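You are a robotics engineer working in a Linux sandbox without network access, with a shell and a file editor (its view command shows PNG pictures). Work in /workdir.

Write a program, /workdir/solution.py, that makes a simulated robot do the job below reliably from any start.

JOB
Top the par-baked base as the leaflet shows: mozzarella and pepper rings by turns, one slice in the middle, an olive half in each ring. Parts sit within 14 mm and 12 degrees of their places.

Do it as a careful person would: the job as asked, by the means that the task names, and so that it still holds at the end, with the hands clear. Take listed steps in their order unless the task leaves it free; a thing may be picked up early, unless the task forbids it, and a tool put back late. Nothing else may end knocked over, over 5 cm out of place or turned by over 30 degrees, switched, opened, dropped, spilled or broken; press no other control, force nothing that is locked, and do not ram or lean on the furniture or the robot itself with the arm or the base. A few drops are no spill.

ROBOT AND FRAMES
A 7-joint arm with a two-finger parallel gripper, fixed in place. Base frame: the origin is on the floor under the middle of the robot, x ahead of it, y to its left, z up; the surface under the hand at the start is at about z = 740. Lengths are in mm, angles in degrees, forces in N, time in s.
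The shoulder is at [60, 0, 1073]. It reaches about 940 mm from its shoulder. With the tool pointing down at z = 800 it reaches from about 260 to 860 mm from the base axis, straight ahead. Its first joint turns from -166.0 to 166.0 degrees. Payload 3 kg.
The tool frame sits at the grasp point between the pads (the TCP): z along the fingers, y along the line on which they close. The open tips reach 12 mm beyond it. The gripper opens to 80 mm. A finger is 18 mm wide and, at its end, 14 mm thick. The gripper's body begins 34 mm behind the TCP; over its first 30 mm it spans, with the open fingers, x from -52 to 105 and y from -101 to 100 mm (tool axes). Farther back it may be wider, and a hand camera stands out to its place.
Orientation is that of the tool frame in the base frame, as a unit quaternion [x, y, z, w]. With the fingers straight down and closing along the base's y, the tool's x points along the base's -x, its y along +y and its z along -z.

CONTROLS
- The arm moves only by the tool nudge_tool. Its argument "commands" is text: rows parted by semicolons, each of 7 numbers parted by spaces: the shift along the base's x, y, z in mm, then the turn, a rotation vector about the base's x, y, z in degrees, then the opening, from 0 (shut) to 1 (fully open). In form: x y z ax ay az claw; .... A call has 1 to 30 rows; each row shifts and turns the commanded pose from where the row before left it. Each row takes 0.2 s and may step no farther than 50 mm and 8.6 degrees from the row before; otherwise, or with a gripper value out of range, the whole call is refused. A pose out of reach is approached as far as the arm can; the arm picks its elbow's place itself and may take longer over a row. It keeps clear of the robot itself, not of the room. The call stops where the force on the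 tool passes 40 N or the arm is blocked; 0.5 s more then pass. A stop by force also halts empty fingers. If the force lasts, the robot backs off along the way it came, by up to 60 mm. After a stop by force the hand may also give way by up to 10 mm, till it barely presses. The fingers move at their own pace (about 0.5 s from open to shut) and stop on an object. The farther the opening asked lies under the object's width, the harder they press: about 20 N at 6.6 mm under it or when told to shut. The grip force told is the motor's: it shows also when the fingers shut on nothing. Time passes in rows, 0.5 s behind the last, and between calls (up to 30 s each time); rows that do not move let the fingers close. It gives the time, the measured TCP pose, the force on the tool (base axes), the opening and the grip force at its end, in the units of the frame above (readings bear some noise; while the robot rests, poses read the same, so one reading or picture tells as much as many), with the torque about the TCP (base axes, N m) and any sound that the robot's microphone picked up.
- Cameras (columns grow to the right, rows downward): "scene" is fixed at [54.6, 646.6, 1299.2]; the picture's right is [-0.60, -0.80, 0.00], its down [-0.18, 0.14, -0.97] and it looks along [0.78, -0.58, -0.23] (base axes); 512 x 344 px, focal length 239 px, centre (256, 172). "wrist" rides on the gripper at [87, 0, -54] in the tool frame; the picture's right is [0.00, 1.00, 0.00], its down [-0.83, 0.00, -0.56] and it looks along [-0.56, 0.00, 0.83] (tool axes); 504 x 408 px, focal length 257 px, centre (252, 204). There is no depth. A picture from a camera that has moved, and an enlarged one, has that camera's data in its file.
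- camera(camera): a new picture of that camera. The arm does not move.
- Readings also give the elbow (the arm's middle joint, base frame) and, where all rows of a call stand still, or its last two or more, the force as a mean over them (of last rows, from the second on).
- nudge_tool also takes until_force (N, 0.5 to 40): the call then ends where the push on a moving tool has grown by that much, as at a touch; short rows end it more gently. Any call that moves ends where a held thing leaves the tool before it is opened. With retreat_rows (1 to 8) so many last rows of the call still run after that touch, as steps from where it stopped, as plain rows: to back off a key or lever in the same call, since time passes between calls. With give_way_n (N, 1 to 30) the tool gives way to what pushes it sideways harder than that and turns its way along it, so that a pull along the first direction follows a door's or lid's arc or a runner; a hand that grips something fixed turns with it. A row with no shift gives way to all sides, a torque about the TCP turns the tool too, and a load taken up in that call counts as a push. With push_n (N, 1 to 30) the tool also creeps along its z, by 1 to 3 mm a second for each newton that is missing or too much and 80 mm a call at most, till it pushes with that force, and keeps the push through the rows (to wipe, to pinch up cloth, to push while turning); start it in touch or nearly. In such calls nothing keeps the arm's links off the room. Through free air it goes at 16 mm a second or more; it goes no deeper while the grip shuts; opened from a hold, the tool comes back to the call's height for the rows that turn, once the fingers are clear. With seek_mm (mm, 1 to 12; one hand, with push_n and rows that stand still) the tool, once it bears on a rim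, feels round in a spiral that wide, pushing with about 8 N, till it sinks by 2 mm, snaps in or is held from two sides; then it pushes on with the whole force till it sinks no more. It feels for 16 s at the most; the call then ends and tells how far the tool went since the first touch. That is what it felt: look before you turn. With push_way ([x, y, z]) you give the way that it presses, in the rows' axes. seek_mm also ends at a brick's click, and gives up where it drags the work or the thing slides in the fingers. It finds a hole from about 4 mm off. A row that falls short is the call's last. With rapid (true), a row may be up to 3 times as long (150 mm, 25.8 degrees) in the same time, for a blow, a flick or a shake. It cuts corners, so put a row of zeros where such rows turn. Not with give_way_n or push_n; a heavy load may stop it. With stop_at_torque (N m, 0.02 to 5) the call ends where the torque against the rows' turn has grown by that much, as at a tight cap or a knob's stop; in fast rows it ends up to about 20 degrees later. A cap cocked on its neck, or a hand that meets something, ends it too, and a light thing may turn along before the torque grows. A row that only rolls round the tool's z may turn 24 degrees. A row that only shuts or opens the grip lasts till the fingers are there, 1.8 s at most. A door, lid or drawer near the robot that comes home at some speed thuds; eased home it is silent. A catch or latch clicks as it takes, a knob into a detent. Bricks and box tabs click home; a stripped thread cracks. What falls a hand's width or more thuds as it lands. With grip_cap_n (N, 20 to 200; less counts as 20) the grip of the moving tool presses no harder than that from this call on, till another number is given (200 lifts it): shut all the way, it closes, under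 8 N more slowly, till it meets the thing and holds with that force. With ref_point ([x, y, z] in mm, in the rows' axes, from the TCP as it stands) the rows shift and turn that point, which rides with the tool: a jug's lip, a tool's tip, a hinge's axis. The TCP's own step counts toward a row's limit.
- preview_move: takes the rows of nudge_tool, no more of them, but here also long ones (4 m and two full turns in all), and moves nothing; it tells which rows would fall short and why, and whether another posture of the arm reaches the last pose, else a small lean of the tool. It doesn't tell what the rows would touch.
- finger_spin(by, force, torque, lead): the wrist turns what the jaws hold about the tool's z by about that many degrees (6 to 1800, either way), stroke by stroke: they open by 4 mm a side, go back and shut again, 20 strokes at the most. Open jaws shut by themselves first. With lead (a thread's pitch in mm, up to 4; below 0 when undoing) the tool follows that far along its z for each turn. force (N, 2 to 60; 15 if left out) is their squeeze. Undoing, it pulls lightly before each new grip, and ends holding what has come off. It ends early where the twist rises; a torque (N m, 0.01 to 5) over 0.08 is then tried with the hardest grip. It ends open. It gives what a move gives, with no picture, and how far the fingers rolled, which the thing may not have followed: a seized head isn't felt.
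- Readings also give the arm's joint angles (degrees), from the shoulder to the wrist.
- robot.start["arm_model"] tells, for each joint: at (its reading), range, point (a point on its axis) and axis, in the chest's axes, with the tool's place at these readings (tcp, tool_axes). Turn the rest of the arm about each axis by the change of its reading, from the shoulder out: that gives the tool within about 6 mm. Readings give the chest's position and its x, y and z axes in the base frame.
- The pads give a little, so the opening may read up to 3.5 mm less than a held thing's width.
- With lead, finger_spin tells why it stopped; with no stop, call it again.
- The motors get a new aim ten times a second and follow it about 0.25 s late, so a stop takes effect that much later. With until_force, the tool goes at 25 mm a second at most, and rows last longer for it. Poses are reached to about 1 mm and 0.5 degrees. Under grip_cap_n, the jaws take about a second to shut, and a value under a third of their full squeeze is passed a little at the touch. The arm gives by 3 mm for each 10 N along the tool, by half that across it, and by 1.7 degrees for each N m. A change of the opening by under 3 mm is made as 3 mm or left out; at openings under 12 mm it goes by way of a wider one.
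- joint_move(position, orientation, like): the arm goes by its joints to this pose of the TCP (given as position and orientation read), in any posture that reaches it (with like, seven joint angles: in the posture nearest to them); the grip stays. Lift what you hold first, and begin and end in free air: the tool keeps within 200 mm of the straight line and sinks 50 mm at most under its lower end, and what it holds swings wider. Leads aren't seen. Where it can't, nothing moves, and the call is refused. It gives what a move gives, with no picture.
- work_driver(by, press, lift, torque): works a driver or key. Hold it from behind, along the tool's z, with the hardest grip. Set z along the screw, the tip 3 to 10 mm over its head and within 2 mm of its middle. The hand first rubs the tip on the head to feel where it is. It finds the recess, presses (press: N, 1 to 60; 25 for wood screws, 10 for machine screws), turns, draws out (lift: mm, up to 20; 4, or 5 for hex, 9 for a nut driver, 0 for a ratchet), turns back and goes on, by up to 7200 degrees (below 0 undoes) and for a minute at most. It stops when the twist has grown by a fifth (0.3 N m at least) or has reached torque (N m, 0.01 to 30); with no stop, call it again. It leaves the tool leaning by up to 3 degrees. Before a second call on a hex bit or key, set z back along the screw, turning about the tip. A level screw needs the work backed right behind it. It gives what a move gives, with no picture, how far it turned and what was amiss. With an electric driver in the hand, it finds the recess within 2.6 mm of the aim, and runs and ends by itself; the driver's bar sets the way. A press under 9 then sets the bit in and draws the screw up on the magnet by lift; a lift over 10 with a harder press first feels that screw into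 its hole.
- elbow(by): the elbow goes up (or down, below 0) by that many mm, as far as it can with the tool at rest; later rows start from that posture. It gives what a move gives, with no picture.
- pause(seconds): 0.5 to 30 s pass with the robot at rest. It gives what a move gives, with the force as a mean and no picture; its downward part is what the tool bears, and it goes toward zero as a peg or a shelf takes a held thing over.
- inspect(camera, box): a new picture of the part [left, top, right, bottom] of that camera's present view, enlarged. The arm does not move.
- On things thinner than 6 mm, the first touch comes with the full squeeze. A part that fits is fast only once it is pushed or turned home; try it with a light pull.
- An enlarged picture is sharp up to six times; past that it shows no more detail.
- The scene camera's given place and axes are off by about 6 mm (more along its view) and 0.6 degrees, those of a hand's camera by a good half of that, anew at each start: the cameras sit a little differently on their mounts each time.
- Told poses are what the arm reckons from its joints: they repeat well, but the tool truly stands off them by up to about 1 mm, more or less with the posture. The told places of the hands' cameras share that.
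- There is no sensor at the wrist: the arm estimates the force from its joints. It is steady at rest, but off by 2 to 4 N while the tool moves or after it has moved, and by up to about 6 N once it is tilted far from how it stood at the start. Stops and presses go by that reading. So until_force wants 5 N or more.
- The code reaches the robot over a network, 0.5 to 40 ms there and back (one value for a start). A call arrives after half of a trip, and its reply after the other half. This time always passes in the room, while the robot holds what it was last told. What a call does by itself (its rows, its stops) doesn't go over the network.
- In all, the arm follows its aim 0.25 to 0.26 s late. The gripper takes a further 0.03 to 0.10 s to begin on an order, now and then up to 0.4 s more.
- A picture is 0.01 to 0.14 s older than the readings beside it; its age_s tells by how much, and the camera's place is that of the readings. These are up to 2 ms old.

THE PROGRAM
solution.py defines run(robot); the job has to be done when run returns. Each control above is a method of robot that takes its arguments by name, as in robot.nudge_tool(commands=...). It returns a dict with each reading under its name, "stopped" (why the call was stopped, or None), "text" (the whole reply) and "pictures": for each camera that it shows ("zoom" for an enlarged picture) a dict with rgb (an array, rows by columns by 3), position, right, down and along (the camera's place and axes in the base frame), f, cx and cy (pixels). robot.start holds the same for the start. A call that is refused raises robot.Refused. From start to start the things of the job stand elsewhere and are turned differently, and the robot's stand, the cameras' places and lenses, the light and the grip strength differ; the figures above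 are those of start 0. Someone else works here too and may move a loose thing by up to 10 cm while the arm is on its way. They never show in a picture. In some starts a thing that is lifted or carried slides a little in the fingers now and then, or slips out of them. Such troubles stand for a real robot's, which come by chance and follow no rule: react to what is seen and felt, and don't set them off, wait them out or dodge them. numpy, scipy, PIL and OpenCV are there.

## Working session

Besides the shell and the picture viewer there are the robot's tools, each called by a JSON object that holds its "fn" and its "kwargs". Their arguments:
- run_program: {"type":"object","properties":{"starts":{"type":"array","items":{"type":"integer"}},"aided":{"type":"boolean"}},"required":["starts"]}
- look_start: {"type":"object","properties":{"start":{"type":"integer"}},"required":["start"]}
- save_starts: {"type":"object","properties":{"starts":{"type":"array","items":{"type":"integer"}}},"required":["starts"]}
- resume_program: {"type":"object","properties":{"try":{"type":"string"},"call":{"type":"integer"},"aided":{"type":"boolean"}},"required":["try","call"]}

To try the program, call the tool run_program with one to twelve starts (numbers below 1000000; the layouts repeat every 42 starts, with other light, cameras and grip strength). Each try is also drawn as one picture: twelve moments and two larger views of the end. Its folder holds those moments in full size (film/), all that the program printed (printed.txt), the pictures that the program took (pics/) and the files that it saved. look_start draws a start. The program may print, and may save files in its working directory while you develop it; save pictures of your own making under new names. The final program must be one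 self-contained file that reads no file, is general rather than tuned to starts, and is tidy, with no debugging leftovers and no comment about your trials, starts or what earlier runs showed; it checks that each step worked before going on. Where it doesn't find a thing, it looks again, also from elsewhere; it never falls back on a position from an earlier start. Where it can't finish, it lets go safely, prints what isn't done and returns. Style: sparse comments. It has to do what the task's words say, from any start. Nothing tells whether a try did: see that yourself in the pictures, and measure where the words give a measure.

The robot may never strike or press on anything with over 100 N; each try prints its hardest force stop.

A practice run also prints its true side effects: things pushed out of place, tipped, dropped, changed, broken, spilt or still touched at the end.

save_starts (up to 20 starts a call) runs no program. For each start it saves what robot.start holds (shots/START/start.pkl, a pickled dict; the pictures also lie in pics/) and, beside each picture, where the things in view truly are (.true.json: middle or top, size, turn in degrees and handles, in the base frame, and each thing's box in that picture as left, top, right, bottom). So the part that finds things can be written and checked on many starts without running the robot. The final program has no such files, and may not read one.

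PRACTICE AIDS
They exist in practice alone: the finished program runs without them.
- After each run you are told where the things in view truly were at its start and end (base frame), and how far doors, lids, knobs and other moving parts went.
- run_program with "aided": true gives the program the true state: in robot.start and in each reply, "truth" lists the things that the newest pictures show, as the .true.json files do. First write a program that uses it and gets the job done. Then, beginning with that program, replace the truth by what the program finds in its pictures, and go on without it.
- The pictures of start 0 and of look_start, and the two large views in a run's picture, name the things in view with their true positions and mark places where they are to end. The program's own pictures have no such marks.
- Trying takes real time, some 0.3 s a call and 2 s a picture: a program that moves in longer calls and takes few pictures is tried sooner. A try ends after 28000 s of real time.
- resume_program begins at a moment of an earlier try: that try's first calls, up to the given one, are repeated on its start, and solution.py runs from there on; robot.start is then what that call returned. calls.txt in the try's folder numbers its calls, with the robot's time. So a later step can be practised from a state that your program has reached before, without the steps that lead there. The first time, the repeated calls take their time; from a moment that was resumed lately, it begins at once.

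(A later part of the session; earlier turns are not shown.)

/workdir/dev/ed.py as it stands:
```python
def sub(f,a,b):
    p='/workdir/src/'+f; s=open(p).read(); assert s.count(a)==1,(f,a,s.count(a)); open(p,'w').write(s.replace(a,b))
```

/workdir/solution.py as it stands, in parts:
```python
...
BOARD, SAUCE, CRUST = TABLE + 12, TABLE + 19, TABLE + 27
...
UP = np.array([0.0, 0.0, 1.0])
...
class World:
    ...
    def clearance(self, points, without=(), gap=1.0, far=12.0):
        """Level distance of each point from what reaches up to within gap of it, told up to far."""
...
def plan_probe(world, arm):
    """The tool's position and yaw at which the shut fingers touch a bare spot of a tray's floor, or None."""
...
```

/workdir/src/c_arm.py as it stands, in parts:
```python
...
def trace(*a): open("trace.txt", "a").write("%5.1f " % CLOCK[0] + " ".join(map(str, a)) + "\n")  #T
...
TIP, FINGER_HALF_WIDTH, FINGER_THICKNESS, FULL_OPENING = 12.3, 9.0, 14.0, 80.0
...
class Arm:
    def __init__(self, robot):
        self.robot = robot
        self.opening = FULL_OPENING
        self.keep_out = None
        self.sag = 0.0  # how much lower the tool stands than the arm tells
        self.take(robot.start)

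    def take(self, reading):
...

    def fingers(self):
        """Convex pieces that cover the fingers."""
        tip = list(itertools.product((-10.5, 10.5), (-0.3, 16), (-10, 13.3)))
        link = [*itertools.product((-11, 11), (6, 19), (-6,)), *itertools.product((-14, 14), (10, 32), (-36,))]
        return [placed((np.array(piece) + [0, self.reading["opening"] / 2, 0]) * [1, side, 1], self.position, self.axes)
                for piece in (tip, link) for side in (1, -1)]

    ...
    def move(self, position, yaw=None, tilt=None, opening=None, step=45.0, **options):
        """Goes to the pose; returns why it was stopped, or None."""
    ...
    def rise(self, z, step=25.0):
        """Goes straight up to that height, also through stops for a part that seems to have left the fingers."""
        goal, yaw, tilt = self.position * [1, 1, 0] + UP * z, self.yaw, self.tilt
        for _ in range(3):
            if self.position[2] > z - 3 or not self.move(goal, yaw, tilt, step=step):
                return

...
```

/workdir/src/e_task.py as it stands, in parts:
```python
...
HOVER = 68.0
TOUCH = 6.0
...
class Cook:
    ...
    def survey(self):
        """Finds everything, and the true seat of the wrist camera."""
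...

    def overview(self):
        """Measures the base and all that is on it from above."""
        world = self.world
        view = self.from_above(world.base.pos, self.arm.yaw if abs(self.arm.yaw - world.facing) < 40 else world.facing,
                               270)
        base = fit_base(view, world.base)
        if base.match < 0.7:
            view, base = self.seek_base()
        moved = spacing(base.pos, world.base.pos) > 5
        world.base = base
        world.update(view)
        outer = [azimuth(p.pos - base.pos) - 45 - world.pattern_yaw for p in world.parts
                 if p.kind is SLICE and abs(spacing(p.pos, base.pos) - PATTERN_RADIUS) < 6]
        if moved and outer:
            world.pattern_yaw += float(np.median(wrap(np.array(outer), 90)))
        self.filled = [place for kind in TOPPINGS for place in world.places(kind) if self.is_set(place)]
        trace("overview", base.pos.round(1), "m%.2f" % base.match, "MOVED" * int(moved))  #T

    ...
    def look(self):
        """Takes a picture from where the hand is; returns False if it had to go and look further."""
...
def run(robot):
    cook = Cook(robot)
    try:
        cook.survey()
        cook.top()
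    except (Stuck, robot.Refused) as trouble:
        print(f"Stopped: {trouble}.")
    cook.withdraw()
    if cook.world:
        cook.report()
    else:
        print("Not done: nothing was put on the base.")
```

{"fn": "run_program", "kwargs": {"starts": [80,78,81,79,48,49]}}

```text
start 80: the program ran to its end; ended at 105 s after 59 calls; force stops 1, the hardest at 40 N; side effects: none; picture: runs/028_start80/film.png
truly, at the start (base frame, mm): mozzarella slice middle [589.0, 305.0, 749.0], turned -46.0 degrees; mozzarella slice middle [632.0, 384.0, 749.0], turned 52.0 degrees; mozzarella slice middle [674.0, 304.0, 749.0], turned 9.0 degrees; mozzarella slice middle [718.0, 384.0, 749.0], turned 171.0 degrees; mozzarella slice middle [759.0, 303.0, 749.0], turned -162.0 degrees; green pepper ring middle [752.0, -150.0, 748.0], turned 44.0 degrees; green pepper ring middle [752.0, -230.0, 748.0], turned 92.0 degrees; green pepper ring middle [672.0, -150.0, 748.0], turned 26.0 degrees; green pepper ring middle [672.0, -230.0, 748.0], turned 17.0 degrees; black olive half middle [609.0, -155.0, 749.0], turned 178.0 degrees; black olive half middle [612.0, -249.0, 749.0], turned -140.0 degrees; black olive half middle [567.0, -155.0, 749.0], turned 167.0 degrees; black olive half middle [567.0, -225.0, 749.0], turned 165.0 degrees
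truly, at the end (base frame, mm): mozzarella slice middle [589.0, 305.0, 749.0], turned -46.0 degrees; mozzarella slice middle [632.0, 385.0, 749.0], turned 52.0 degrees; mozzarella slice middle [674.0, 304.0, 749.0], turned 9.0 degrees; mozzarella slice middle [718.0, 384.0, 749.0], turned 170.0 degrees; mozzarella slice middle [759.0, 303.0, 749.0], turned -163.0 degrees; green pepper ring middle [752.0, -150.0, 748.0], turned 44.0 degrees; green pepper ring middle [752.0, -230.0, 748.0], turned 92.0 degrees; green pepper ring middle [672.0, -150.0, 748.0], turned 26.0 degrees; green pepper ring middle [672.0, -230.0, 748.0], turned 17.0 degrees; black olive half middle [609.0, -155.0, 749.0], turned 178.0 degrees; black olive half middle [612.0, -249.0, 749.0], turned -140.0 degrees; black olive half middle [567.0, -155.0, 749.0], turned 167.0 degrees; black olive half middle [567.0, -225.0, 749.0], turned 165.0 degrees; par-baked base middle [662.0, 80.0, 759.0], turned -90.0 degrees; round serving board middle [662.0, 80.0, 746.0], turned -90.0 degrees; white tray middle [667.0, -190.0, 745.0], turned -90.0 degrees
room 37 white tray [ 619. -203.  756.] [(np.float64(3.5), -0.1, True), (np.float64(3.5), 0.2, True), (np.float64(3.5), 0.4, True)] [6, 42, -25, 113, 32, 32, -23]
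room 31 black tray [580. 366. 756.] [(np.float64(3.8), 2.1, True), (np.float64(3.7), 1.4, True), (np.float64(3.9), 0.9, True)] [46, 43, -11, 105, 14, 33, -6]
table shut [466.  80. 752.] [(np.float64(2.7), 1.1, True), (np.float64(2.9), 2.1, True), (np.float64(3.1), 1.3, True)] [28, 23, -11, 150, 28, 9, -19]
table open [466.  80. 752.] [(np.float64(2.8), 0.8, True), (np.float64(2.9), -0.2, True), (np.float64(2.9), -0.3, True)] [28, 23, -11, 149, 27, 9, -19]
table open 120 [466.  80. 752.] [(np.float64(3.1), 1.1, True), (np.float64(3.1), 0.4, True), (np.float64(2.9), -0.2, True)] [11, 22, 0, 151, 1, 7, -120]

start 78: the program ran to its end; ended at 108 s after 59 calls; force stops 1, the hardest at 40 N; side effects: none; picture: runs/028_start78/film.png
truly, at the start (base frame, mm): mozzarella slice middle [572.0, 322.0, 749.0], turned -46.0 degrees; mozzarella slice middle [615.0, 401.0, 749.0], turned 52.0 degrees; mozzarella slice middle [657.0, 320.0, 749.0], turned 8.0 degrees; mozzarella slice middle [742.0, 319.0, 749.0], turned -163.0 degrees; green pepper ring middle [758.0, -167.0, 748.0], turned 46.0 degrees; green pepper ring middle [760.0, -247.0, 748.0], turned 93.0 degrees; green pepper ring middle [678.0, -169.0, 748.0], turned 27.0 degrees; green pepper ring middle [680.0, -249.0, 748.0], turned 19.0 degrees; black olive half middle [616.0, -204.0, 749.0], turned -149.0 degrees; black olive half middle [617.0, -246.0, 749.0], turned 170.0 degrees; black olive half middle [582.0, -132.0, 749.0], turned -50.0 degrees; black olive half middle [575.0, -247.0, 749.0], turned 167.0 degrees; white tray middle [674.0, -209.0, 745.0], turned -88.0 degrees
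truly, at the end (base frame, mm): mozzarella slice middle [572.0, 322.0, 749.0], turned -46.0 degrees; mozzarella slice middle [615.0, 401.0, 749.0], turned 52.0 degrees; mozzarella slice middle [657.0, 320.0, 749.0], turned 8.0 degrees; mozzarella slice middle [701.0, 400.0, 749.0], turned 170.0 degrees; mozzarella slice middle [742.0, 319.0, 749.0], turned -163.0 degrees; green pepper ring middle [758.0, -167.0, 748.0], turned 46.0 degrees; green pepper ring middle [760.0, -247.0, 748.0], turned 93.0 degrees; green pepper ring middle [678.0, -169.0, 748.0], turned 27.0 degrees; green pepper ring middle [680.0, -249.0, 748.0], turned 19.0 degrees; black olive half middle [616.0, -204.0, 749.0], turned -149.0 degrees; black olive half middle [617.0, -246.0, 749.0], turned 170.0 degrees; black olive half middle [583.0, -132.0, 749.0], turned -50.0 degrees; black olive half middle [575.0, -247.0, 749.0], turned 167.0 degrees; par-baked base middle [662.0, 80.0, 759.0], turned -90.0 degrees; round serving board middle [662.0, 80.0, 746.0], turned -90.0 degrees; black tray middle [658.0, 360.0, 745.0], turned -91.0 degrees
room 33 white tray [ 621. -163.  756.] [(np.float64(0.0), 2.3, True), (np.float64(0.0), 1.3, True), (np.float64(0.0), 0.7, True)] [-12, 37, -4, 118, 4, 26, -4]
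room 31 black tray [558. 380. 756.] [(np.float64(-0.1), 1.6, True), (np.float64(0.0), 1.6, True), (np.float64(0.0), 0.3, True)] [28, 42, 9, 107, -12, 31, 11]
table shut [462.  72. 752.] [(np.float64(0.0), 1.9, True), (np.float64(0.0), 1.9, True), (np.float64(0.2), 0.3, True)] [8, 22, 2, 152, -4, 6, 4]
table open [462.  72. 752.] [(np.float64(0.0), 2.1, True), (np.float64(0.2), 0.9, True), (np.float64(-0.1), 0.1, True)] [8, 22, 1, 151, -4, 6, 4]
table open 120 [462.  72. 752.] [(np.float64(0.2), 0.7, True), (np.float64(0.1), 1.0, True), (np.float64(0.0), 0.2, True)] [-7, 23, 10, 150, -32, 9, -94]

start 81: the program ran to its end; ended at 108 s after 59 calls; force stops 0; side effects: none; picture: runs/028_start81/film.png
truly, at the start (base frame, mm): mozzarella slice middle [637.0, 171.0, 749.0], turned -41.0 degrees; mozzarella slice middle [673.0, 254.0, 749.0], turned 57.0 degrees; mozzarella slice middle [722.0, 177.0, 749.0], turned 13.0 degrees; mozzarella slice middle [759.0, 260.0, 749.0], turned 175.0 degrees; mozzarella slice middle [807.0, 184.0, 749.0], turned -158.0 degrees; green pepper ring middle [800.0, -305.0, 748.0], turned 46.0 degrees; green pepper ring middle [802.0, -385.0, 748.0], turned 93.0 degrees; green pepper ring middle [720.0, -307.0, 748.0], turned 27.0 degrees; green pepper ring middle [722.0, -387.0, 748.0], turned 18.0 degrees; black olive half middle [657.0, -313.0, 749.0], turned 179.0 degrees; black olive half middle [659.0, -383.0, 749.0], turned 169.0 degrees; black olive half middle [629.0, -278.0, 749.0], turned -148.0 degrees; black olive half middle [617.0, -384.0, 749.0], turned 167.0 degrees; par-baked base middle [712.0, -70.0, 759.0], turned -90.0 degrees; round serving board middle [712.0, -70.0, 746.0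], turned -90.0 degrees; white tray middle [716.0, -347.0, 745.0], turned -89.0 degrees
truly, at the end (base frame, mm): mozzarella slice middle [638.0, 171.0, 749.0], turned -41.0 degrees; mozzarella slice middle [674.0, 254.0, 749.0], turned 57.0 degrees; mozzarella slice middle [723.0, 178.0, 749.0], turned 13.0 degrees; mozzarella slice middle [760.0, 260.0, 749.0], turned 175.0 degrees; mozzarella slice middle [807.0, 184.0, 749.0], turned -158.0 degrees; green pepper ring middle [801.0, -305.0, 748.0], turned 46.0 degrees; green pepper ring middle [802.0, -385.0, 748.0], turned 93.0 degrees; green pepper ring middle [721.0, -307.0, 748.0], turned 27.0 degrees; green pepper ring middle [722.0, -387.0, 748.0], turned 18.0 degrees; black olive half middle [658.0, -313.0, 749.0], turned 179.0 degrees; black olive half middle [659.0, -383.0, 749.0], turned 169.0 degrees; black olive half middle [629.0, -278.0, 749.0], turned -148.0 degrees; black olive half middle [617.0, -384.0, 749.0], turned 167.0 degrees; par-baked base middle [712.0, -70.0, 759.0], turned -90.0 degrees; round serving board middle [712.0, -70.0, 746.0], turned -90.0 degrees
room 31 white tray [ 618. -330.  756.] [(np.float64(-0.2), 1.0, True), (np.float64(-0.1), 0.3, True), (np.float64(0.0), 0.7, True)] [-17, 46, -15, 102, 18, 35, -14]
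room 32 black tray [621. 231. 756.] [(np.float64(-0.2), 0.7, True), (np.float64(0.0), 0.6, True), (np.float64(-0.1), 0.3, True)] [24, 39, -2, 112, 2, 29, 0]
table shut [514. -70. 752.] [(np.float64(-0.1), 1.2, True), (np.float64(-0.1), 1.6, True), (np.float64(-0.2), 2.1, True)] [1, 26, -7, 142, 13, 12, -10]
table open [514. -70. 752.] [(np.float64(0.1), 1.4, True), (np.float64(0.0), 1.3, True), (np.float64(0.0), 1.5, True)] [0, 26, -6, 142, 14, 12, -12]
table open 120 [514. -70. 752.] [(np.float64(-0.2), 1.4, True), (np.float64(0.1), 1.1, True), (np.float64(0.0), 0.6, True)] [-18, 26, 7, 142, -15, 12, -110]

start 79: the program ran to its end; ended at 108 s after 59 calls; force stops 0; side effects: none; picture: runs/028_start79/film.png
truly, at the start (base frame, mm): mozzarella slice middle [590.0, 199.0, 749.0], turned -40.0 degrees; mozzarella slice middle [603.0, 277.0, 749.0], turned -70.0 degrees; mozzarella slice middle [674.0, 207.0, 749.0], turned 14.0 degrees; mozzarella slice middle [710.0, 290.0, 749.0], turned 176.0 degrees; mozzarella slice middle [747.0, 220.0, 749.0], turned -2.0 degrees; green pepper ring middle [752.0, -250.0, 748.0], turned 45.0 degrees; green pepper ring middle [752.0, -330.0, 748.0], turned 92.0 degrees; green pepper ring middle [672.0, -250.0, 748.0], turned 26.0 degrees; green pepper ring middle [672.0, -330.0, 748.0], turned 17.0 degrees; black olive half middle [596.0, -399.0, 745.0], turned -169.0 degrees; black olive half middle [546.0, -303.0, 749.0], turned 30.0 degrees; black tray middle [671.0, 247.0, 745.0], turned -85.0 degrees
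truly, at the end (base frame, mm): mozzarella slice middle [590.0, 199.0, 749.0], turned -40.0 degrees; mozzarella slice middle [603.0, 277.0, 749.0], turned -70.0 degrees; mozzarella slice middle [675.0, 207.0, 749.0], turned 14.0 degrees; mozzarella slice middle [711.0, 291.0, 749.0], turned 176.0 degrees; mozzarella slice middle [747.0, 221.0, 749.0], turned -2.0 degrees; green pepper ring middle [753.0, -250.0, 748.0], turned 45.0 degrees; green pepper ring middle [753.0, -330.0, 748.0], turned 92.0 degrees; green pepper ring middle [673.0, -250.0, 748.0], turned 26.0 degrees; green pepper ring middle [673.0, -330.0, 748.0], turned 17.0 degrees; black olive half middle [586.0, -334.0, 749.0], turned -177.0 degrees; black olive half middle [596.0, -399.0, 745.0], turned -169.0 degrees; black olive half middle [579.0, -216.0, 749.0], turned -95.0 degrees; black olive half middle [547.0, -303.0, 749.0], turned 30.0 degrees; par-baked base middle [662.0, -20.0, 759.0], turned -90.0 degrees; round serving board middle [662.0, -20.0, 746.0], turned -90.0 degrees; white tray middle [668.0, -290.0, 745.0], turned -90.0 degrees
room 37 white tray [ 618. -301.  756.] [(np.float64(-0.3), 2.0, True), (np.float64(-0.3), 1.7, True), (np.float64(-0.5), 1.4, True)] [-9, 45, -20, 104, 25, 35, -18]
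room 33 black tray [660. 265. 756.] [(np.float64(-0.5), -0.5, True), (np.float64(-0.6), -1.1, True), (np.float64(-0.5), 0.0, True)] [31, 46, -7, 100, 9, 34, -4]
table shut [463. -23. 752.] [(np.float64(-0.4), 0.3, True), (np.float64(-0.1), -0.5, True), (np.float64(-0.3), -0.6, True)] [9, 22, -7, 151, 25, 7, -19]
table open [463. -23. 752.] [(np.float64(-0.3), -1.8, True), (np.float64(0.1), -0.2, True), (np.float64(-0.5), -0.2, True)] [11, 22, -8, 151, 26, 7, -20]
table open 120 [463. -23. 752.] [(np.float64(-0.2), 3.8, True), (np.float64(-0.3), 1.0, True), (np.float64(-0.3), 0.3, True)] [-5, 22, 1, 152, -3, 5, -118]

start 48: the program ran to its end; ended at 107 s after 59 calls; force stops 0; side effects: none; picture: runs/028_start48/film.png
truly, at the start (base frame, mm): mozzarella slice middle [336.0, 568.0, 749.0], turned 1.0 degrees; mozzarella slice middle [308.0, 654.0, 749.0], turned 99.0 degrees; mozzarella slice middle [395.0, 629.0, 749.0], turned 55.0 degrees; mozzarella slice middle [381.0, 723.0, 749.0], turned -145.0 degrees; mozzarella slice middle [455.0, 690.0, 749.0], turned -116.0 degrees; green pepper ring middle [786.0, 386.0, 748.0], turned -119.0 degrees; green pepper ring middle [843.0, 313.0, 748.0], turned 139.0 degrees; green pepper ring middle [730.0, 309.0, 748.0], turned 73.0 degrees; green pepper ring middle [789.0, 255.0, 748.0], turned 64.0 degrees; black olive half middle [691.0, 260.0, 749.0], turned -135.0 degrees; black olive half middle [742.0, 212.0, 749.0], turned -145.0 degrees; black olive half middle [664.0, 211.0, 749.0], turned 49.0 degrees; black olive half middle [734.0, 162.0, 749.0], turned -78.0 degrees; black tray middle [367.0, 657.0, 745.0], turned -44.0 degrees
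truly, at the end (base frame, mm): mozzarella slice middle [336.0, 569.0, 749.0], turned 1.0 degrees; mozzarella slice middle [308.0, 655.0, 749.0], turned 99.0 degrees; mozzarella slice middle [395.0, 629.0, 749.0], turned 55.0 degrees; mozzarella slice middle [381.0, 723.0, 749.0], turned -145.0 degrees; mozzarella slice middle [454.0, 690.0, 749.0], turned -116.0 degrees; green pepper ring middle [786.0, 386.0, 748.0], turned -119.0 degrees; green pepper ring middle [844.0, 313.0, 748.0], turned 139.0 degrees; green pepper ring middle [730.0, 309.0, 748.0], turned 73.0 degrees; green pepper ring middle [789.0, 255.0, 748.0], turned 64.0 degrees; black olive half middle [691.0, 260.0, 749.0], turned -135.0 degrees; black olive half middle [742.0, 212.0, 749.0], turned -145.0 degrees; black olive half middle [664.0, 211.0, 749.0], turned 49.0 degrees; black olive half middle [734.0, 162.0, 749.0], turned -78.0 degrees; par-baked base middle [553.0, 454.0, 759.0], turned -45.0 degrees; round serving board middle [553.0, 454.0, 746.0], turned -45.0 degrees
room 31 white tray [643. 247. 756.] [(np.float64(-0.1), 0.5, True), (np.float64(-0.1), 0.3, True), (np.float64(-0.2), -0.1, True)] [29, 43, -6, 106, 7, 32, -3]
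room 31 black tray [281. 600. 756.] [(np.float64(-0.1), -0.8, True), (np.float64(-0.2), 0.0, True), (np.float64(0.0), 0.4, True)] [64, 44, 6, 104, -8, 32, 10]
table shut [410. 313. 752.] [(np.float64(-0.1), 0.1, True), (np.float64(-0.1), 0.9, True), (np.float64(-0.1), 0.9, True)] [42, 27, 0, 140, 0, 13, 5]
table open [410. 313. 752.] [(np.float64(0.1), 0.5, True), (np.float64(0.0), 1.0, True), (np.float64(-0.1), -0.6, True)] [41, 27, 0, 140, -1, 13, 5]
table open 120 [410. 313. 752.] [(np.float64(0.1), 0.1, True), (np.float64(0.1), 1.1, True), (np.float64(0.1), 1.5, True)] [22, 28, 15, 139, -28, 15, -94]

start 49: the program ran to its end; ended at 107 s after 59 calls; force stops 0; side effects: none; picture: runs/028_start49/film.png
truly, at the start (base frame, mm): mozzarella slice middle [630.0, 169.0, 749.0], turned -39.0 degrees; mozzarella slice middle [663.0, 253.0, 749.0], turned 59.0 degrees; mozzarella slice middle [714.0, 178.0, 749.0], turned 15.0 degrees; mozzarella slice middle [748.0, 263.0, 749.0], turned 177.0 degrees; mozzarella slice middle [799.0, 188.0, 749.0], turned -156.0 degrees; green pepper ring middle [807.0, -305.0, 748.0], turned 39.0 degrees; green pepper ring middle [817.0, -405.0, 748.0], turned -45.0 degrees; green pepper ring middle [727.0, -298.0, 748.0], turned 20.0 degrees; green pepper ring middle [720.0, -378.0, 748.0], turned 12.0 degrees; black tray middle [710.0, 218.0, 745.0], turned -84.0 degrees; par-baked base middle [712.0, -70.0, 759.0], turned -90.0 degrees; round serving board middle [712.0, -70.0, 746.0], turned -90.0 degrees
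truly, at the end (base frame, mm): mozzarella slice middle [630.0, 169.0, 749.0], turned -39.0 degrees; mozzarella slice middle [663.0, 253.0, 749.0], turned 59.0 degrees; mozzarella slice middle [715.0, 178.0, 749.0], turned 15.0 degrees; mozzarella slice middle [749.0, 263.0, 749.0], turned 177.0 degrees; mozzarella slice middle [799.0, 188.0, 749.0], turned -156.0 degrees; green pepper ring middle [807.0, -306.0, 748.0], turned 39.0 degrees; green pepper ring middle [817.0, -405.0, 748.0], turned -45.0 degrees; green pepper ring middle [728.0, -298.0, 748.0], turned 20.0 degrees; green pepper ring middle [720.0, -378.0, 748.0], turned 12.0 degrees; black olive half middle [664.0, -297.0, 749.0], turned 173.0 degrees; black olive half middle [658.0, -367.0, 749.0], turned 163.0 degrees; black olive half middle [623.0, -293.0, 749.0], turned 161.0 degrees; black olive half middle [617.0, -352.0, 749.0], turned -137.0 degrees; par-baked base middle [712.0, -70.0, 759.0], turned -90.0 degrees; round serving board middle [712.0, -70.0, 746.0], turned -90.0 degrees
room 30 white tray [ 678. -334.  756.] [(np.float64(-1.1), -0.9, True), (np.float64(-1.0), 0.8, True), (np.float64(-0.9), 0.1, True)] [-18, 53, -12, 87, 15, 41, -10]
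room 32 black tray [608. 227. 756.] [(np.float64(-0.8), -0.4, True), (np.float64(-1.0), -0.6, True), (np.float64(-0.7), -1.2, True)] [21, 38, 1, 115, -1, 27, 2]
table shut [513. -72. 752.] [(np.float64(-0.7), -1.1, True), (np.float64(-0.7), 0.8, True), (np.float64(-0.7), -0.6, True)] [-1, 26, -6, 142, 10, 12, -8]
table open [513. -72. 752.] [(np.float64(-0.7), 0.1, True), (np.float64(-0.6), -0.8, True), (np.float64(-0.7), -0.8, True)] [-3, 26, -4, 142, 10, 12, -8]
table open 120 [513. -72. 752.] [(np.float64(-0.6), -0.2, True), (np.float64(-0.5), 0.1, True), (np.float64(-0.5), -0.6, True)] [-21, 26, 9, 142, -18, 12, -108]
```

```bash
cd /workdir; for s in 80 78; do grep -v "changed by as much" runs/028_start$s/trace.txt | cut -c1-300; done; grep -n "" runs/028_start80/trace.txt | cut -c1-60,170-300
```

```text
 21.3 mount [-2.4 -6.2  3.4 -0.1  0.2 -0. ] base [666.   78.2 759. ] facing -0.5 [5, 4, 4] 2
 71.4    STOP stopped in row 5: the force on the tool passed its limit at 40 N (the readings are from after the stop); the commanded pose is now the measured one [465.8  80.  755.4] [466.   80.  744.3] [-0.5, 1.4, 1.3]
 21.1 mount [-0.3  1.3 -1.7  0.   0.2  0. ] base [661.6  77.4 759. ] facing 1.5 [5, 4, 4] 2
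 73.0    STOP stopped in row 6: the force on the tool passed its limit at 40 N (the readings are from after the stop); the commanded pose is now the measured one [461.3  72.6 752.5] [461.7  72.1 744.3] [0.0, -0.7, 0.3]
1: 21.3 mount [-2.4 -6.2  3.4 -0.1  0.2 -0. ] base [666.   7
2: 37.9    STOP stopped in row 10: the force on the tool cha19.3 -203.3  759.8] [ 619.3 -202.6  748.3] [0.1, 2.2, -0.1]
3: 40.7    STOP stopped in row 7: the force on the tool chan9.3 -202.7  759.8] [ 619.3 -202.6  748.3] [-0.7, 2.1, 0.2]
4: 43.4    STOP stopped in row 6: the force on the tool chan9.5 -202.9  759.8] [ 619.3 -202.6  748.3] [-0.3, 1.9, 0.4]
5: 52.8    STOP stopped in row 11: the force on the tool cha1.4 366.6 760.1] [580.5 366.1 748.3] [-0.8, 0.6, 2.1]
6: 55.5    STOP stopped in row 7: the force on the tool chan.6 366.1 760. ] [580.5 366.1 748.3] [-1.3, 0.1, 1.4]
7: 58.4    STOP stopped in row 7: the force on the tool chan.6 366.4 760.2] [580.5 366.1 748.3] [0.3, -0.4, 0.9]
8: 66.5    STOP stopped in row 12: the force on the tool cha6.   79.6 755. ] [466.   80.  744.3] [-1.6, 1.2, 1.1]
9: 69.1    STOP stopped in row 6: the force on the tool chan.9  79.6 755.2] [466.   80.  744.3] [-2.0, 1.5, 2.1]
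10: 71.4    STOP stopped in row 5: the force on the tool pas.8  80.  755.4] [466.   80.  744.3] [-0.5, 1.4, 1.3]
11: 78.8    STOP stopped in row 12: the force on the tool ch65.7  80.8 755.1] [466.   80.  744.3] [0.2, 1.6, 0.8]
12: 81.5    STOP stopped in row 6: the force on the tool cha6.   80.  755.2] [466.   80.  744.3] [0.0, 1.5, -0.2]
13: 83.8    STOP stopped in row 5: the force on the tool cha6.2  80.4 755.2] [466.   80.  744.3] [0.2, 0.7, -0.3]
14: 93.5    STOP stopped in row 10: the force on the tool ch65.5  79.4 755.4] [466.   80.  744.3] [-0.4, 0.6, 1.1]
15: 96.2    STOP stopped in row 6: the force on the tool cha5.5  79.8 755.4] [466.   80.  744.3] [-1.0, 0.1, 0.4]
16: 98.8    STOP stopped in row 6: the force on the tool cha6.1  80.  755.2] [466.   80.  744.3] [-1.0, -0.3, -0.2]
```

View /workdir/runs/028_start78/film.png

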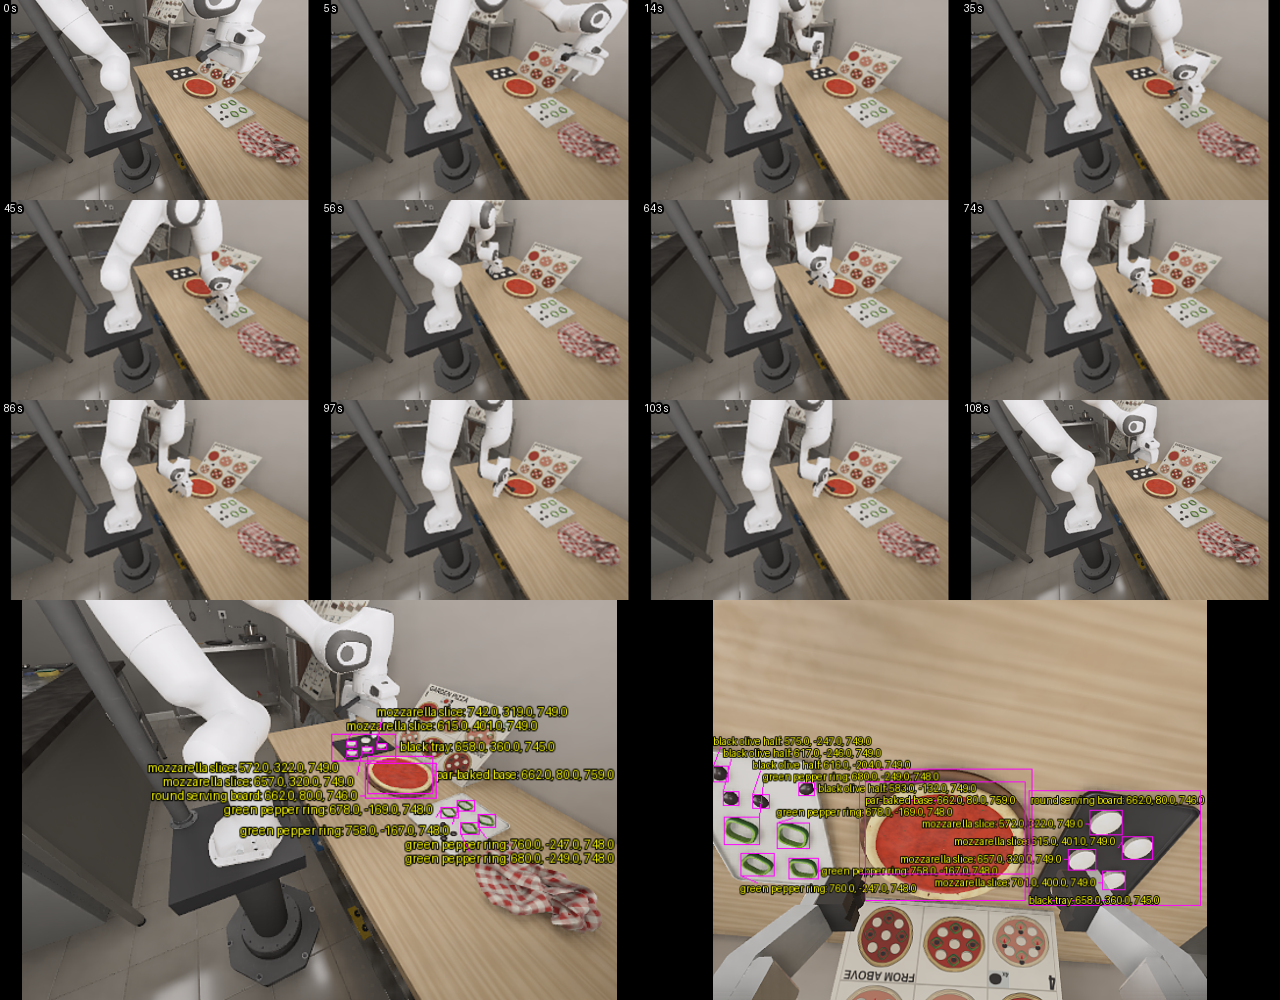

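```bash
cd /workdir/dev; python3 - <<'E'
from ed import sub
sub('e_task.py', """    def overview(self):
""", """    def feel_height(self):
        \"\"\"Touches a tray's floor until two touches agree; returns how much higher it is than expected.\"\"\"
        arm, world = self.arm, self.world
        for _ in range(3):
            probe = world.trays and plan_probe(world, arm)
            if not probe:
                break
            position, yaw = probe
            arm.rise(CRUST + 35)
            arm.move(position + UP * HOVER, yaw, 0.0, 0.0)
            if not self.look() or world.clearance(position[None] - UP * (TIP - 2), far=20)[0] < 20:
                continue
            arm.move(position + UP * 16, yaw, 0.0, step=25)
            errors = [np.inf]
            while len(errors) < 5 and arm.move(position - UP * 8, yaw, 0.0, step=1.2, until_force=TOUCH):
                errors.append(arm.position[2] - position[2])
                arm.move(arm.position + UP * 3, yaw, 0.0)
                if abs(errors[-1] - errors[-2]) < 0.6 and errors[-1] < 7:
                    trace("height", np.round(errors[1:], 1))  #T
                    return np.mean(errors[-2:])
        return 0.0

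    def prepare(self):
        self.survey()
        error = self.feel_height()
        self.arm.rise(CRUST + 35)
        if abs(error) > 0.8:
            self.arm.allow_for(error)
            self.survey()

    def overview(self):
""")
sub('e_task.py', """        cook.survey()
""", """        cook.prepare()
""")
sub('c_arm.py', """        self.sag = 0.0  # how much lower the tool stands than the arm tells
""", """        self.sag = 0.0
""")
sub('c_arm.py', """    def fingers(self):
""", """    def allow_for(self, sag):
        \"\"\"From now on the tool is taken to stand that much lower than the arm tells.\"\"\"
        self.sag = sag
        self.take(self.reading)

    def fingers(self):
""")
E
python3 build.py dev; grep -n "def prepare" -A10 ../solution.py
```

```text
1008:    def prepare(self):
1009-        self.survey()
1010-        error = self.feel_height()
1011-        self.arm.rise(CRUST + 35)
1012-        if abs(error) > 0.8:
1013-            self.arm.allow_for(error)
1014-            self.survey()
1015-
1016-    def overview(self):
1017-        """Measures the base and all that is on it from above."""
1018-        world = self.world
```

{"fn": "run_program", "kwargs": {"starts": [80,88,89,90,91,92,93,94]}}

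```text
start 80: the program ran to its end; ended at 338 s after 264 calls; force stops 0; side effects: none; picture: runs/029_start80/film.png
truly, at the start (base frame, mm): mozzarella slice middle [589.0, 305.0, 749.0], turned -46.0 degrees; mozzarella slice middle [632.0, 384.0, 749.0], turned 52.0 degrees; mozzarella slice middle [674.0, 304.0, 749.0], turned 9.0 degrees; mozzarella slice middle [718.0, 384.0, 749.0], turned 171.0 degrees; mozzarella slice middle [759.0, 303.0, 749.0], turned -162.0 degrees; green pepper ring middle [752.0, -150.0, 748.0], turned 44.0 degrees; green pepper ring middle [752.0, -230.0, 748.0], turned 92.0 degrees; green pepper ring middle [672.0, -150.0, 748.0], turned 26.0 degrees; green pepper ring middle [672.0, -230.0, 748.0], turned 17.0 degrees; black olive half middle [609.0, -155.0, 749.0], turned 178.0 degrees; black olive half middle [612.0, -249.0, 749.0], turned -140.0 degrees; black olive half middle [567.0, -155.0, 749.0], turned 167.0 degrees; black olive half middle [567.0, -225.0, 749.0], turned 165.0 degrees
truly, at the end (base frame, mm): mozzarella slice middle [716.0, 26.0, 764.0], turned -123.0 degrees; mozzarella slice middle [715.0, 131.0, 764.0], turned 30.0 degrees; mozzarella slice middle [607.0, 23.0, 764.0], turned -6.0 degrees; mozzarella slice middle [661.0, 77.0, 764.0], turned 154.0 degrees; mozzarella slice middle [607.0, 135.0, 764.0], turned 130.0 degrees; green pepper ring middle [663.0, 152.0, 763.0], turned 90.0 degrees; green pepper ring middle [586.0, 77.0, 763.0], turned 90.0 degrees; green pepper ring middle [663.0, 2.0, 763.0], turned 90.0 degrees; green pepper ring middle [738.0, 77.0, 763.0], turned 0.0 degrees; black olive half middle [665.0, 151.0, 764.0], turned -90.0 degrees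; black olive half middle [741.0, 73.0, 764.0], turned -90.0 degrees; black olive half middle [665.0, -1.0, 764.0], turned -92.0 degrees; black olive half middle [588.0, 75.0, 764.0], turned -91.0 degrees; par-baked base middle [662.0, 80.0, 759.0], turned -90.0 degrees; round serving board middle [662.0, 80.0, 746.0], turned -90.0 degrees; white tray middle [667.0, -190.0, 745.0], turned -90.0 degrees

start 88: the program ran to its end; ended at 334 s after 274 calls; force stops 0; side effects: none; picture: runs/029_start88/film.png
truly, at the start (base frame, mm): mozzarella slice middle [619.0, 328.0, 749.0], turned -53.0 degrees; mozzarella slice middle [672.0, 401.0, 749.0], turned 45.0 degrees; mozzarella slice middle [704.0, 316.0, 749.0], turned 1.0 degrees; mozzarella slice middle [757.0, 389.0, 749.0], turned 163.0 degrees; mozzarella slice middle [788.0, 304.0, 749.0], turned -170.0 degrees; green pepper ring middle [800.0, -147.0, 748.0], turned 46.0 degrees; green pepper ring middle [811.0, -243.0, 748.0], turned -25.0 degrees; green pepper ring middle [720.0, -149.0, 748.0], turned 27.0 degrees; green pepper ring middle [722.0, -229.0, 748.0], turned 19.0 degrees; black olive half middle [657.0, -156.0, 749.0], turned 180.0 degrees; black olive half middle [659.0, -226.0, 749.0], turned 170.0 degrees; black olive half middle [569.0, -205.0, 745.0], turned -61.0 degrees; black olive half middle [617.0, -227.0, 749.0], turned 167.0 degrees
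truly, at the end (base frame, mm): mozzarella slice middle [711.0, 79.0, 764.0], turned -67.0 degrees; mozzarella slice middle [660.0, 25.0, 764.0], turned 23.0 degrees; mozzarella slice middle [766.0, 26.0, 764.0], turned -65.0 degrees; mozzarella slice middle [765.0, 134.0, 764.0], turned 157.0 degrees; mozzarella slice middle [657.0, 132.0, 764.0], turned 128.0 degrees; green pepper ring middle [711.0, 156.0, 763.0], turned 91.0 degrees; green pepper ring middle [714.0, 3.0, 763.0], turned 1.0 degrees; green pepper ring middle [788.0, 81.0, 763.0], turned 92.0 degrees; green pepper ring middle [636.0, 79.0, 763.0], turned 1.0 degrees; black olive half middle [710.0, 156.0, 764.0], turned -90.0 degrees; black olive half middle [787.0, 82.0, 764.0], turned -88.0 degrees; black olive half middle [713.0, 3.0, 764.0], turned -86.0 degrees; black olive half middle [636.0, 79.0, 764.0], turned -91.0 degrees; par-baked base middle [712.0, 80.0, 759.0], turned -90.0 degrees; round serving board middle [712.0, 80.0, 746.0], turned -90.0 degrees; white tray middle [716.0, -189.0, 745.0], turned -88.0 degrees

start 89: the program ran to its end; ended at 321 s after 256 calls; force stops 0; side effects: none; picture: runs/029_start89/film.png
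truly, at the start (base frame, mm): mozzarella slice middle [178.0, 706.0, 749.0], turned 2.0 degrees; mozzarella slice middle [148.0, 792.0, 749.0], turned 100.0 degrees; mozzarella slice middle [236.0, 769.0, 749.0], turned 56.0 degrees; mozzarella slice middle [207.0, 854.0, 749.0], turned -142.0 degrees; mozzarella slice middle [294.0, 831.0, 749.0], turned -115.0 degrees; green pepper ring middle [633.0, 531.0, 748.0], turned -112.0 degrees; green pepper ring middle [699.0, 454.0, 748.0], turned 136.0 degrees; green pepper ring middle [586.0, 455.0, 748.0], turned 70.0 degrees; green pepper ring middle [642.0, 398.0, 748.0], turned 61.0 degrees; black olive half middle [544.0, 408.0, 749.0], turned -138.0 degrees; black olive half middle [593.0, 358.0, 749.0], turned -147.0 degrees; black olive half middle [516.0, 355.0, 749.0], turned 59.0 degrees; black olive half middle [563.0, 328.0, 749.0], turned -150.0 degrees; white tray middle [610.0, 423.0, 745.0], turned -46.0 degrees; par-baked base middle [412.0, 595.0, 759.0], turned -45.0 degrees; round serving board middle [412.0, 595.0, 746.0], turned -45.0 degrees
truly, at the end (base frame, mm): mozzarella slice middle [488.0, 594.0, 764.0], turned -64.0 degrees; mozzarella slice middle [412.0, 518.0, 764.0], turned 85.0 degrees; mozzarella slice middle [412.0, 594.0, 764.0], turned 41.0 degrees; mozzarella slice middle [336.0, 595.0, 764.0], turned 121.0 degrees; mozzarella slice middle [413.0, 670.0, 764.0], turned -116.0 degrees; green pepper ring middle [466.0, 541.0, 763.0], turned -45.0 degrees; green pepper ring middle [467.0, 649.0, 763.0], turned 135.0 degrees; green pepper ring middle [359.0, 649.0, 763.0], turned 45.0 degrees; green pepper ring middle [359.0, 542.0, 763.0], turned 45.0 degrees; black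 olive half middle [360.0, 649.0, 764.0], turned -44.0 degrees; black olive half middle [468.0, 648.0, 764.0], turned -43.0 degrees; black olive half middle [466.0, 540.0, 764.0], turned 135.0 degrees; black olive half middle [358.0, 542.0, 764.0], turned -46.0 degrees; par-baked base middle [412.0, 595.0, 759.0], turned -45.0 degrees; round serving board middle [412.0, 595.0, 746.0], turned -45.0 degrees; white tray middle [610.0, 423.0, 745.0], turned -46.0 degrees

start 90: the program ran to its end; ended at 319 s after 260 calls; force stops 0; side effects: none; picture: runs/029_start90/film.png
truly, at the start (base frame, mm): mozzarella slice middle [336.0, 568.0, 749.0], turned 1.0 degrees; mozzarella slice middle [308.0, 654.0, 749.0], turned 99.0 degrees; mozzarella slice middle [395.0, 629.0, 749.0], turned 55.0 degrees; mozzarella slice middle [381.0, 723.0, 749.0], turned -145.0 degrees; mozzarella slice middle [455.0, 690.0, 749.0], turned -116.0 degrees; green pepper ring middle [786.0, 386.0, 748.0], turned -119.0 degrees; green pepper ring middle [843.0, 313.0, 748.0], turned 139.0 degrees; green pepper ring middle [730.0, 309.0, 748.0], turned 73.0 degrees; green pepper ring middle [789.0, 255.0, 748.0], turned 64.0 degrees; black olive half middle [691.0, 260.0, 749.0], turned -135.0 degrees; black olive half middle [742.0, 212.0, 749.0], turned -145.0 degrees; black olive half middle [664.0, 211.0, 749.0], turned 49.0 degrees; black olive half middle [734.0, 162.0, 749.0], turned -78.0 degrees; white tray middle [756.0, 278.0, 745.0], turned -43.0 degrees
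truly, at the end (base frame, mm): mozzarella slice middle [629.0, 452.0, 764.0], turned -57.0 degrees; mozzarella slice middle [554.0, 453.0, 764.0], turned 76.0 degrees; mozzarella slice middle [554.0, 378.0, 764.0], turned 48.0 degrees; mozzarella slice middle [554.0, 529.0, 764.0], turned -160.0 degrees; mozzarella slice middle [478.0, 453.0, 764.0], turned -169.0 degrees; green pepper ring middle [607.0, 399.0, 763.0], turned -135.0 degrees; green pepper ring middle [607.0, 506.0, 763.0], turned 134.0 degrees; green pepper ring middle [505.0, 507.0, 763.0], turned 45.0 degrees; green pepper ring middle [499.0, 399.0, 763.0], turned 45.0 degrees; black olive half middle [607.0, 506.0, 764.0], turned -45.0 degrees; black olive half middle [504.0, 507.0, 764.0], turned -47.0 degrees; black olive half middle [499.0, 399.0, 764.0], turned 134.0 degrees; black olive half middle [608.0, 399.0, 764.0], turned -45.0 degrees; par-baked base middle [553.0, 454.0, 759.0], turned -45.0 degrees; round serving board middle [553.0, 454.0, 746.0], turned -45.0 degrees

start 91: the program ran to its end; ended at 689 s after 560 calls; force stops 0; side effects: none; picture: runs/029_start91/film.png
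truly, at the start (base frame, mm): mozzarella slice middle [630.0, 169.0, 749.0], turned -39.0 degrees; mozzarella slice middle [663.0, 253.0, 749.0], turned 59.0 degrees; mozzarella slice middle [714.0, 178.0, 749.0], turned 15.0 degrees; mozzarella slice middle [748.0, 262.0, 749.0], turned 177.0 degrees; mozzarella slice middle [799.0, 187.0, 749.0], turned -156.0 degrees; green pepper ring middle [807.0, -306.0, 748.0], turned 39.0 degrees; green pepper ring middle [817.0, -405.0, 748.0], turned -45.0 degrees; green pepper ring middle [727.0, -298.0, 748.0], turned 20.0 degrees; green pepper ring middle [720.0, -378.0, 748.0], turned 12.0 degrees; black olive half middle [664.0, -297.0, 749.0], turned 173.0 degrees; black olive half middle [657.0, -367.0, 749.0], turned 163.0 degrees; black olive half middle [622.0, -294.0, 749.0], turned 161.0 degrees; black olive half middle [617.0, -352.0, 749.0], turned -137.0 degrees
truly, at the end (base frame, mm): mozzarella slice middle [764.0, -123.0, 764.0], turned -92.0 degrees; mozzarella slice middle [770.0, -21.0, 764.0], turned 46.0 degrees; mozzarella slice middle [712.0, -71.0, 764.0], turned 1.0 degrees; mozzarella slice middle [643.0, 180.0, 749.0], turned -142.0 degrees; mozzarella slice middle [673.0, 10.0, 764.0], turned 126.0 degrees; green pepper ring middle [789.0, -69.0, 763.0], turned 90.0 degrees; green pepper ring middle [713.0, -145.0, 763.0], turned 0.0 degrees; green pepper ring middle [725.0, 4.0, 767.0], turned 73.0 degrees; green pepper ring middle [691.0, -61.0, 771.0], turned 49.0 degrees; black olive half middle [713.0, 7.0, 764.0], turned -89.0 degrees; black olive half middle [789.0, -69.0, 764.0], turned -89.0 degrees; black olive half middle [669.0, -308.0, 749.0], turned -34.0 degrees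; black olive half middle [714.0, -145.0, 764.0], turned -89.0 degrees; par-baked base middle [712.0, -69.0, 759.0], turned -90.0 degrees; round serving board middle [712.0, -70.0, 746.0], turned -90.0 degrees
Not done: 3 x mozzarella slice not in place.
Not done: 2 x pepper ring not in place.
Not done: 2 x olive half not in place.

start 92: the program ran to its end; ended at 352 s after 301 calls; force stops 0; side effects: none; picture: runs/029_start92/film.png
truly, at the start (base frame, mm): mozzarella slice middle [569.0, 170.0, 749.0], turned -46.0 degrees; mozzarella slice middle [612.0, 250.0, 749.0], turned 52.0 degrees; mozzarella slice middle [654.0, 169.0, 749.0], turned 9.0 degrees; mozzarella slice middle [698.0, 249.0, 749.0], turned 170.0 degrees; mozzarella slice middle [739.0, 168.0, 749.0], turned -163.0 degrees; green pepper ring middle [759.0, -330.0, 748.0], turned 40.0 degrees; green pepper ring middle [753.0, -410.0, 748.0], turned 87.0 degrees; green pepper ring middle [679.0, -324.0, 748.0], turned 21.0 degrees; green pepper ring middle [673.0, -404.0, 748.0], turned 12.0 degrees; black olive half middle [616.0, -324.0, 749.0], turned 174.0 degrees; black olive half middle [610.0, -394.0, 749.0], turned 164.0 degrees; black olive half middle [557.0, -301.0, 749.0], turned 114.0 degrees; black olive half middle [521.0, -380.0, 745.0], turned -53.0 degrees; par-baked base middle [662.0, -70.0, 759.0], turned -90.0 degrees; round serving board middle [662.0, -70.0, 746.0], turned -90.0 degrees; black tray middle [655.0, 209.0, 745.0], turned -91.0 degrees
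truly, at the end (base frame, mm): mozzarella slice middle [717.0, -16.0, 764.0], turned -61.0 degrees; mozzarella slice middle [663.0, -69.0, 764.0], turned 29.0 degrees; mozzarella slice middle [718.0, -123.0, 764.0], turned -64.0 degrees; mozzarella slice middle [609.0, -123.0, 764.0], turned 155.0 degrees; mozzarella slice middle [610.0, -15.0, 764.0], turned 145.0 degrees; green pepper ring middle [663.0, 8.0, 763.0], turned 90.0 degrees; green pepper ring middle [665.0, -147.0, 763.0], turned 90.0 degrees; green pepper ring middle [587.0, -70.0, 763.0], turned 0.0 degrees; green pepper ring middle [740.0, -70.0, 763.0], turned 0.0 degrees; black olive half middle [740.0, -69.0, 764.0], turned -89.0 degrees; black olive half middle [664.0, 7.0, 764.0], turned -89.0 degrees; black olive half middle [587.0, -71.0, 764.0], turned 93.0 degrees; black olive half middle [665.0, -147.0, 764.0], turned -87.0 degrees; par-baked base middle [662.0, -70.0, 759.0], turned -90.0 degrees; round serving board middle [662.0, -70.0, 746.0], turned -90.0 degrees; black tray middle [655.0, 209.0, 745.0], turned -91.0 degrees

start 93: the program ran to its end; ended at 302 s after 241 calls; force stops 0; side effects: none; picture: runs/029_start93/film.png
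truly, at the start (base frame, mm): mozzarella slice middle [589.0, 276.0, 749.0], turned -45.0 degrees; mozzarella slice middle [632.0, 356.0, 749.0], turned 53.0 degrees; mozzarella slice middle [674.0, 276.0, 749.0], turned 9.0 degrees; mozzarella slice middle [718.0, 355.0, 749.0], turned 171.0 degrees; mozzarella slice middle [759.0, 275.0, 749.0], turned -162.0 degrees; green pepper ring middle [752.0, -200.0, 748.0], turned 44.0 degrees; green pepper ring middle [770.0, -283.0, 748.0], turned -104.0 degrees; green pepper ring middle [667.0, -187.0, 748.0], turned 78.0 degrees; green pepper ring middle [677.0, -306.0, 748.0], turned 163.0 degrees; black olive half middle [609.0, -205.0, 749.0], turned 178.0 degrees; black olive half middle [609.0, -275.0, 749.0], turned 168.0 degrees; black olive half middle [567.0, -205.0, 749.0], turned 167.0 degrees; black olive half middle [567.0, -275.0, 749.0], turned 165.0 degrees; white tray middle [667.0, -240.0, 745.0], turned -90.0 degrees
truly, at the end (base frame, mm): mozzarella slice middle [717.0, -23.0, 764.0], turned -113.0 degrees; mozzarella slice middle [716.0, 84.0, 764.0], turned 40.0 degrees; mozzarella slice middle [610.0, 84.0, 764.0], turned -51.0 degrees; mozzarella slice middle [663.0, 30.0, 764.0], turned 147.0 degrees; mozzarella slice middle [609.0, -24.0, 764.0], turned -177.0 degrees; green pepper ring middle [662.0, 106.0, 763.0], turned 90.0 degrees; green pepper ring middle [663.0, -45.0, 763.0], turned -90.0 degrees; green pepper ring middle [588.0, 30.0, 763.0], turned 90.0 degrees; green pepper ring middle [739.0, 30.0, 763.0], turned -178.0 degrees; black olive half middle [663.0, 106.0, 764.0], turned -88.0 degrees; black olive half middle [740.0, 31.0, 764.0], turned -87.0 degrees; black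 olive half middle [663.0, -46.0, 764.0], turned -90.0 degrees; black olive half middle [588.0, 31.0, 764.0], turned -90.0 degrees; par-baked base middle [662.0, 30.0, 759.0], turned -90.0 degrees; round serving board middle [662.0, 30.0, 746.0], turned -90.0 degrees; white tray middle [668.0, -240.0, 745.0], turned -90.0 degrees

start 94: the program ran to its end; ended at 340 s after 280 calls; force stops 0; side effects: none; picture: runs/029_start94/film.png
truly, at the start (base frame, mm): mozzarella slice middle [173.0, 707.0, 749.0], turned -3.0 degrees; mozzarella slice middle [151.0, 794.0, 749.0], turned 95.0 degrees; mozzarella slice middle [237.0, 763.0, 749.0], turned 51.0 degrees; mozzarella slice middle [216.0, 851.0, 749.0], turned -147.0 degrees; mozzarella slice middle [300.0, 820.0, 749.0], turned -120.0 degrees; green pepper ring middle [652.0, 505.0, 748.0], turned -17.0 degrees; green pepper ring middle [719.0, 429.0, 748.0], turned 16.0 degrees; green pepper ring middle [581.0, 440.0, 748.0], turned 71.0 degrees; green pepper ring middle [638.0, 383.0, 748.0], turned 62.0 degrees; black olive half middle [540.0, 392.0, 749.0], turned -137.0 degrees; black olive half middle [619.0, 306.0, 749.0], turned 33.0 degrees; black olive half middle [511.0, 362.0, 749.0], turned -148.0 degrees; black olive half middle [525.0, 323.0, 749.0], turned -136.0 degrees; white tray middle [606.0, 408.0, 745.0], turned -45.0 degrees
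truly, at the end (base frame, mm): mozzarella slice middle [489.0, 593.0, 764.0], turned -80.0 degrees; mozzarella slice middle [409.0, 520.0, 764.0], turned 78.0 degrees; mozzarella slice middle [412.0, 595.0, 764.0], turned 41.0 degrees; mozzarella slice middle [335.0, 597.0, 764.0], turned 106.0 degrees; mozzarella slice middle [414.0, 671.0, 764.0], turned -123.0 degrees; green pepper ring middle [467.0, 648.0, 763.0], turned 43.0 degrees; green pepper ring middle [463.0, 541.0, 763.0], turned 43.0 degrees; green pepper ring middle [359.0, 651.0, 763.0], turned 43.0 degrees; green pepper ring middle [356.0, 544.0, 763.0], turned 43.0 degrees; black olive half middle [359.0, 650.0, 764.0], turned -47.0 degrees; black olive half middle [461.0, 540.0, 764.0], turned 134.0 degrees; black olive half middle [466.0, 647.0, 764.0], turned -46.0 degrees; black olive half middle [355.0, 542.0, 764.0], turned -46.0 degrees; par-baked base middle [412.0, 595.0, 759.0], turned -45.0 degrees; round serving board middle [412.0, 595.0, 746.0], turned -45.0 degrees; white tray middle [606.0, 408.0, 745.0], turned -45.0 degrees
```

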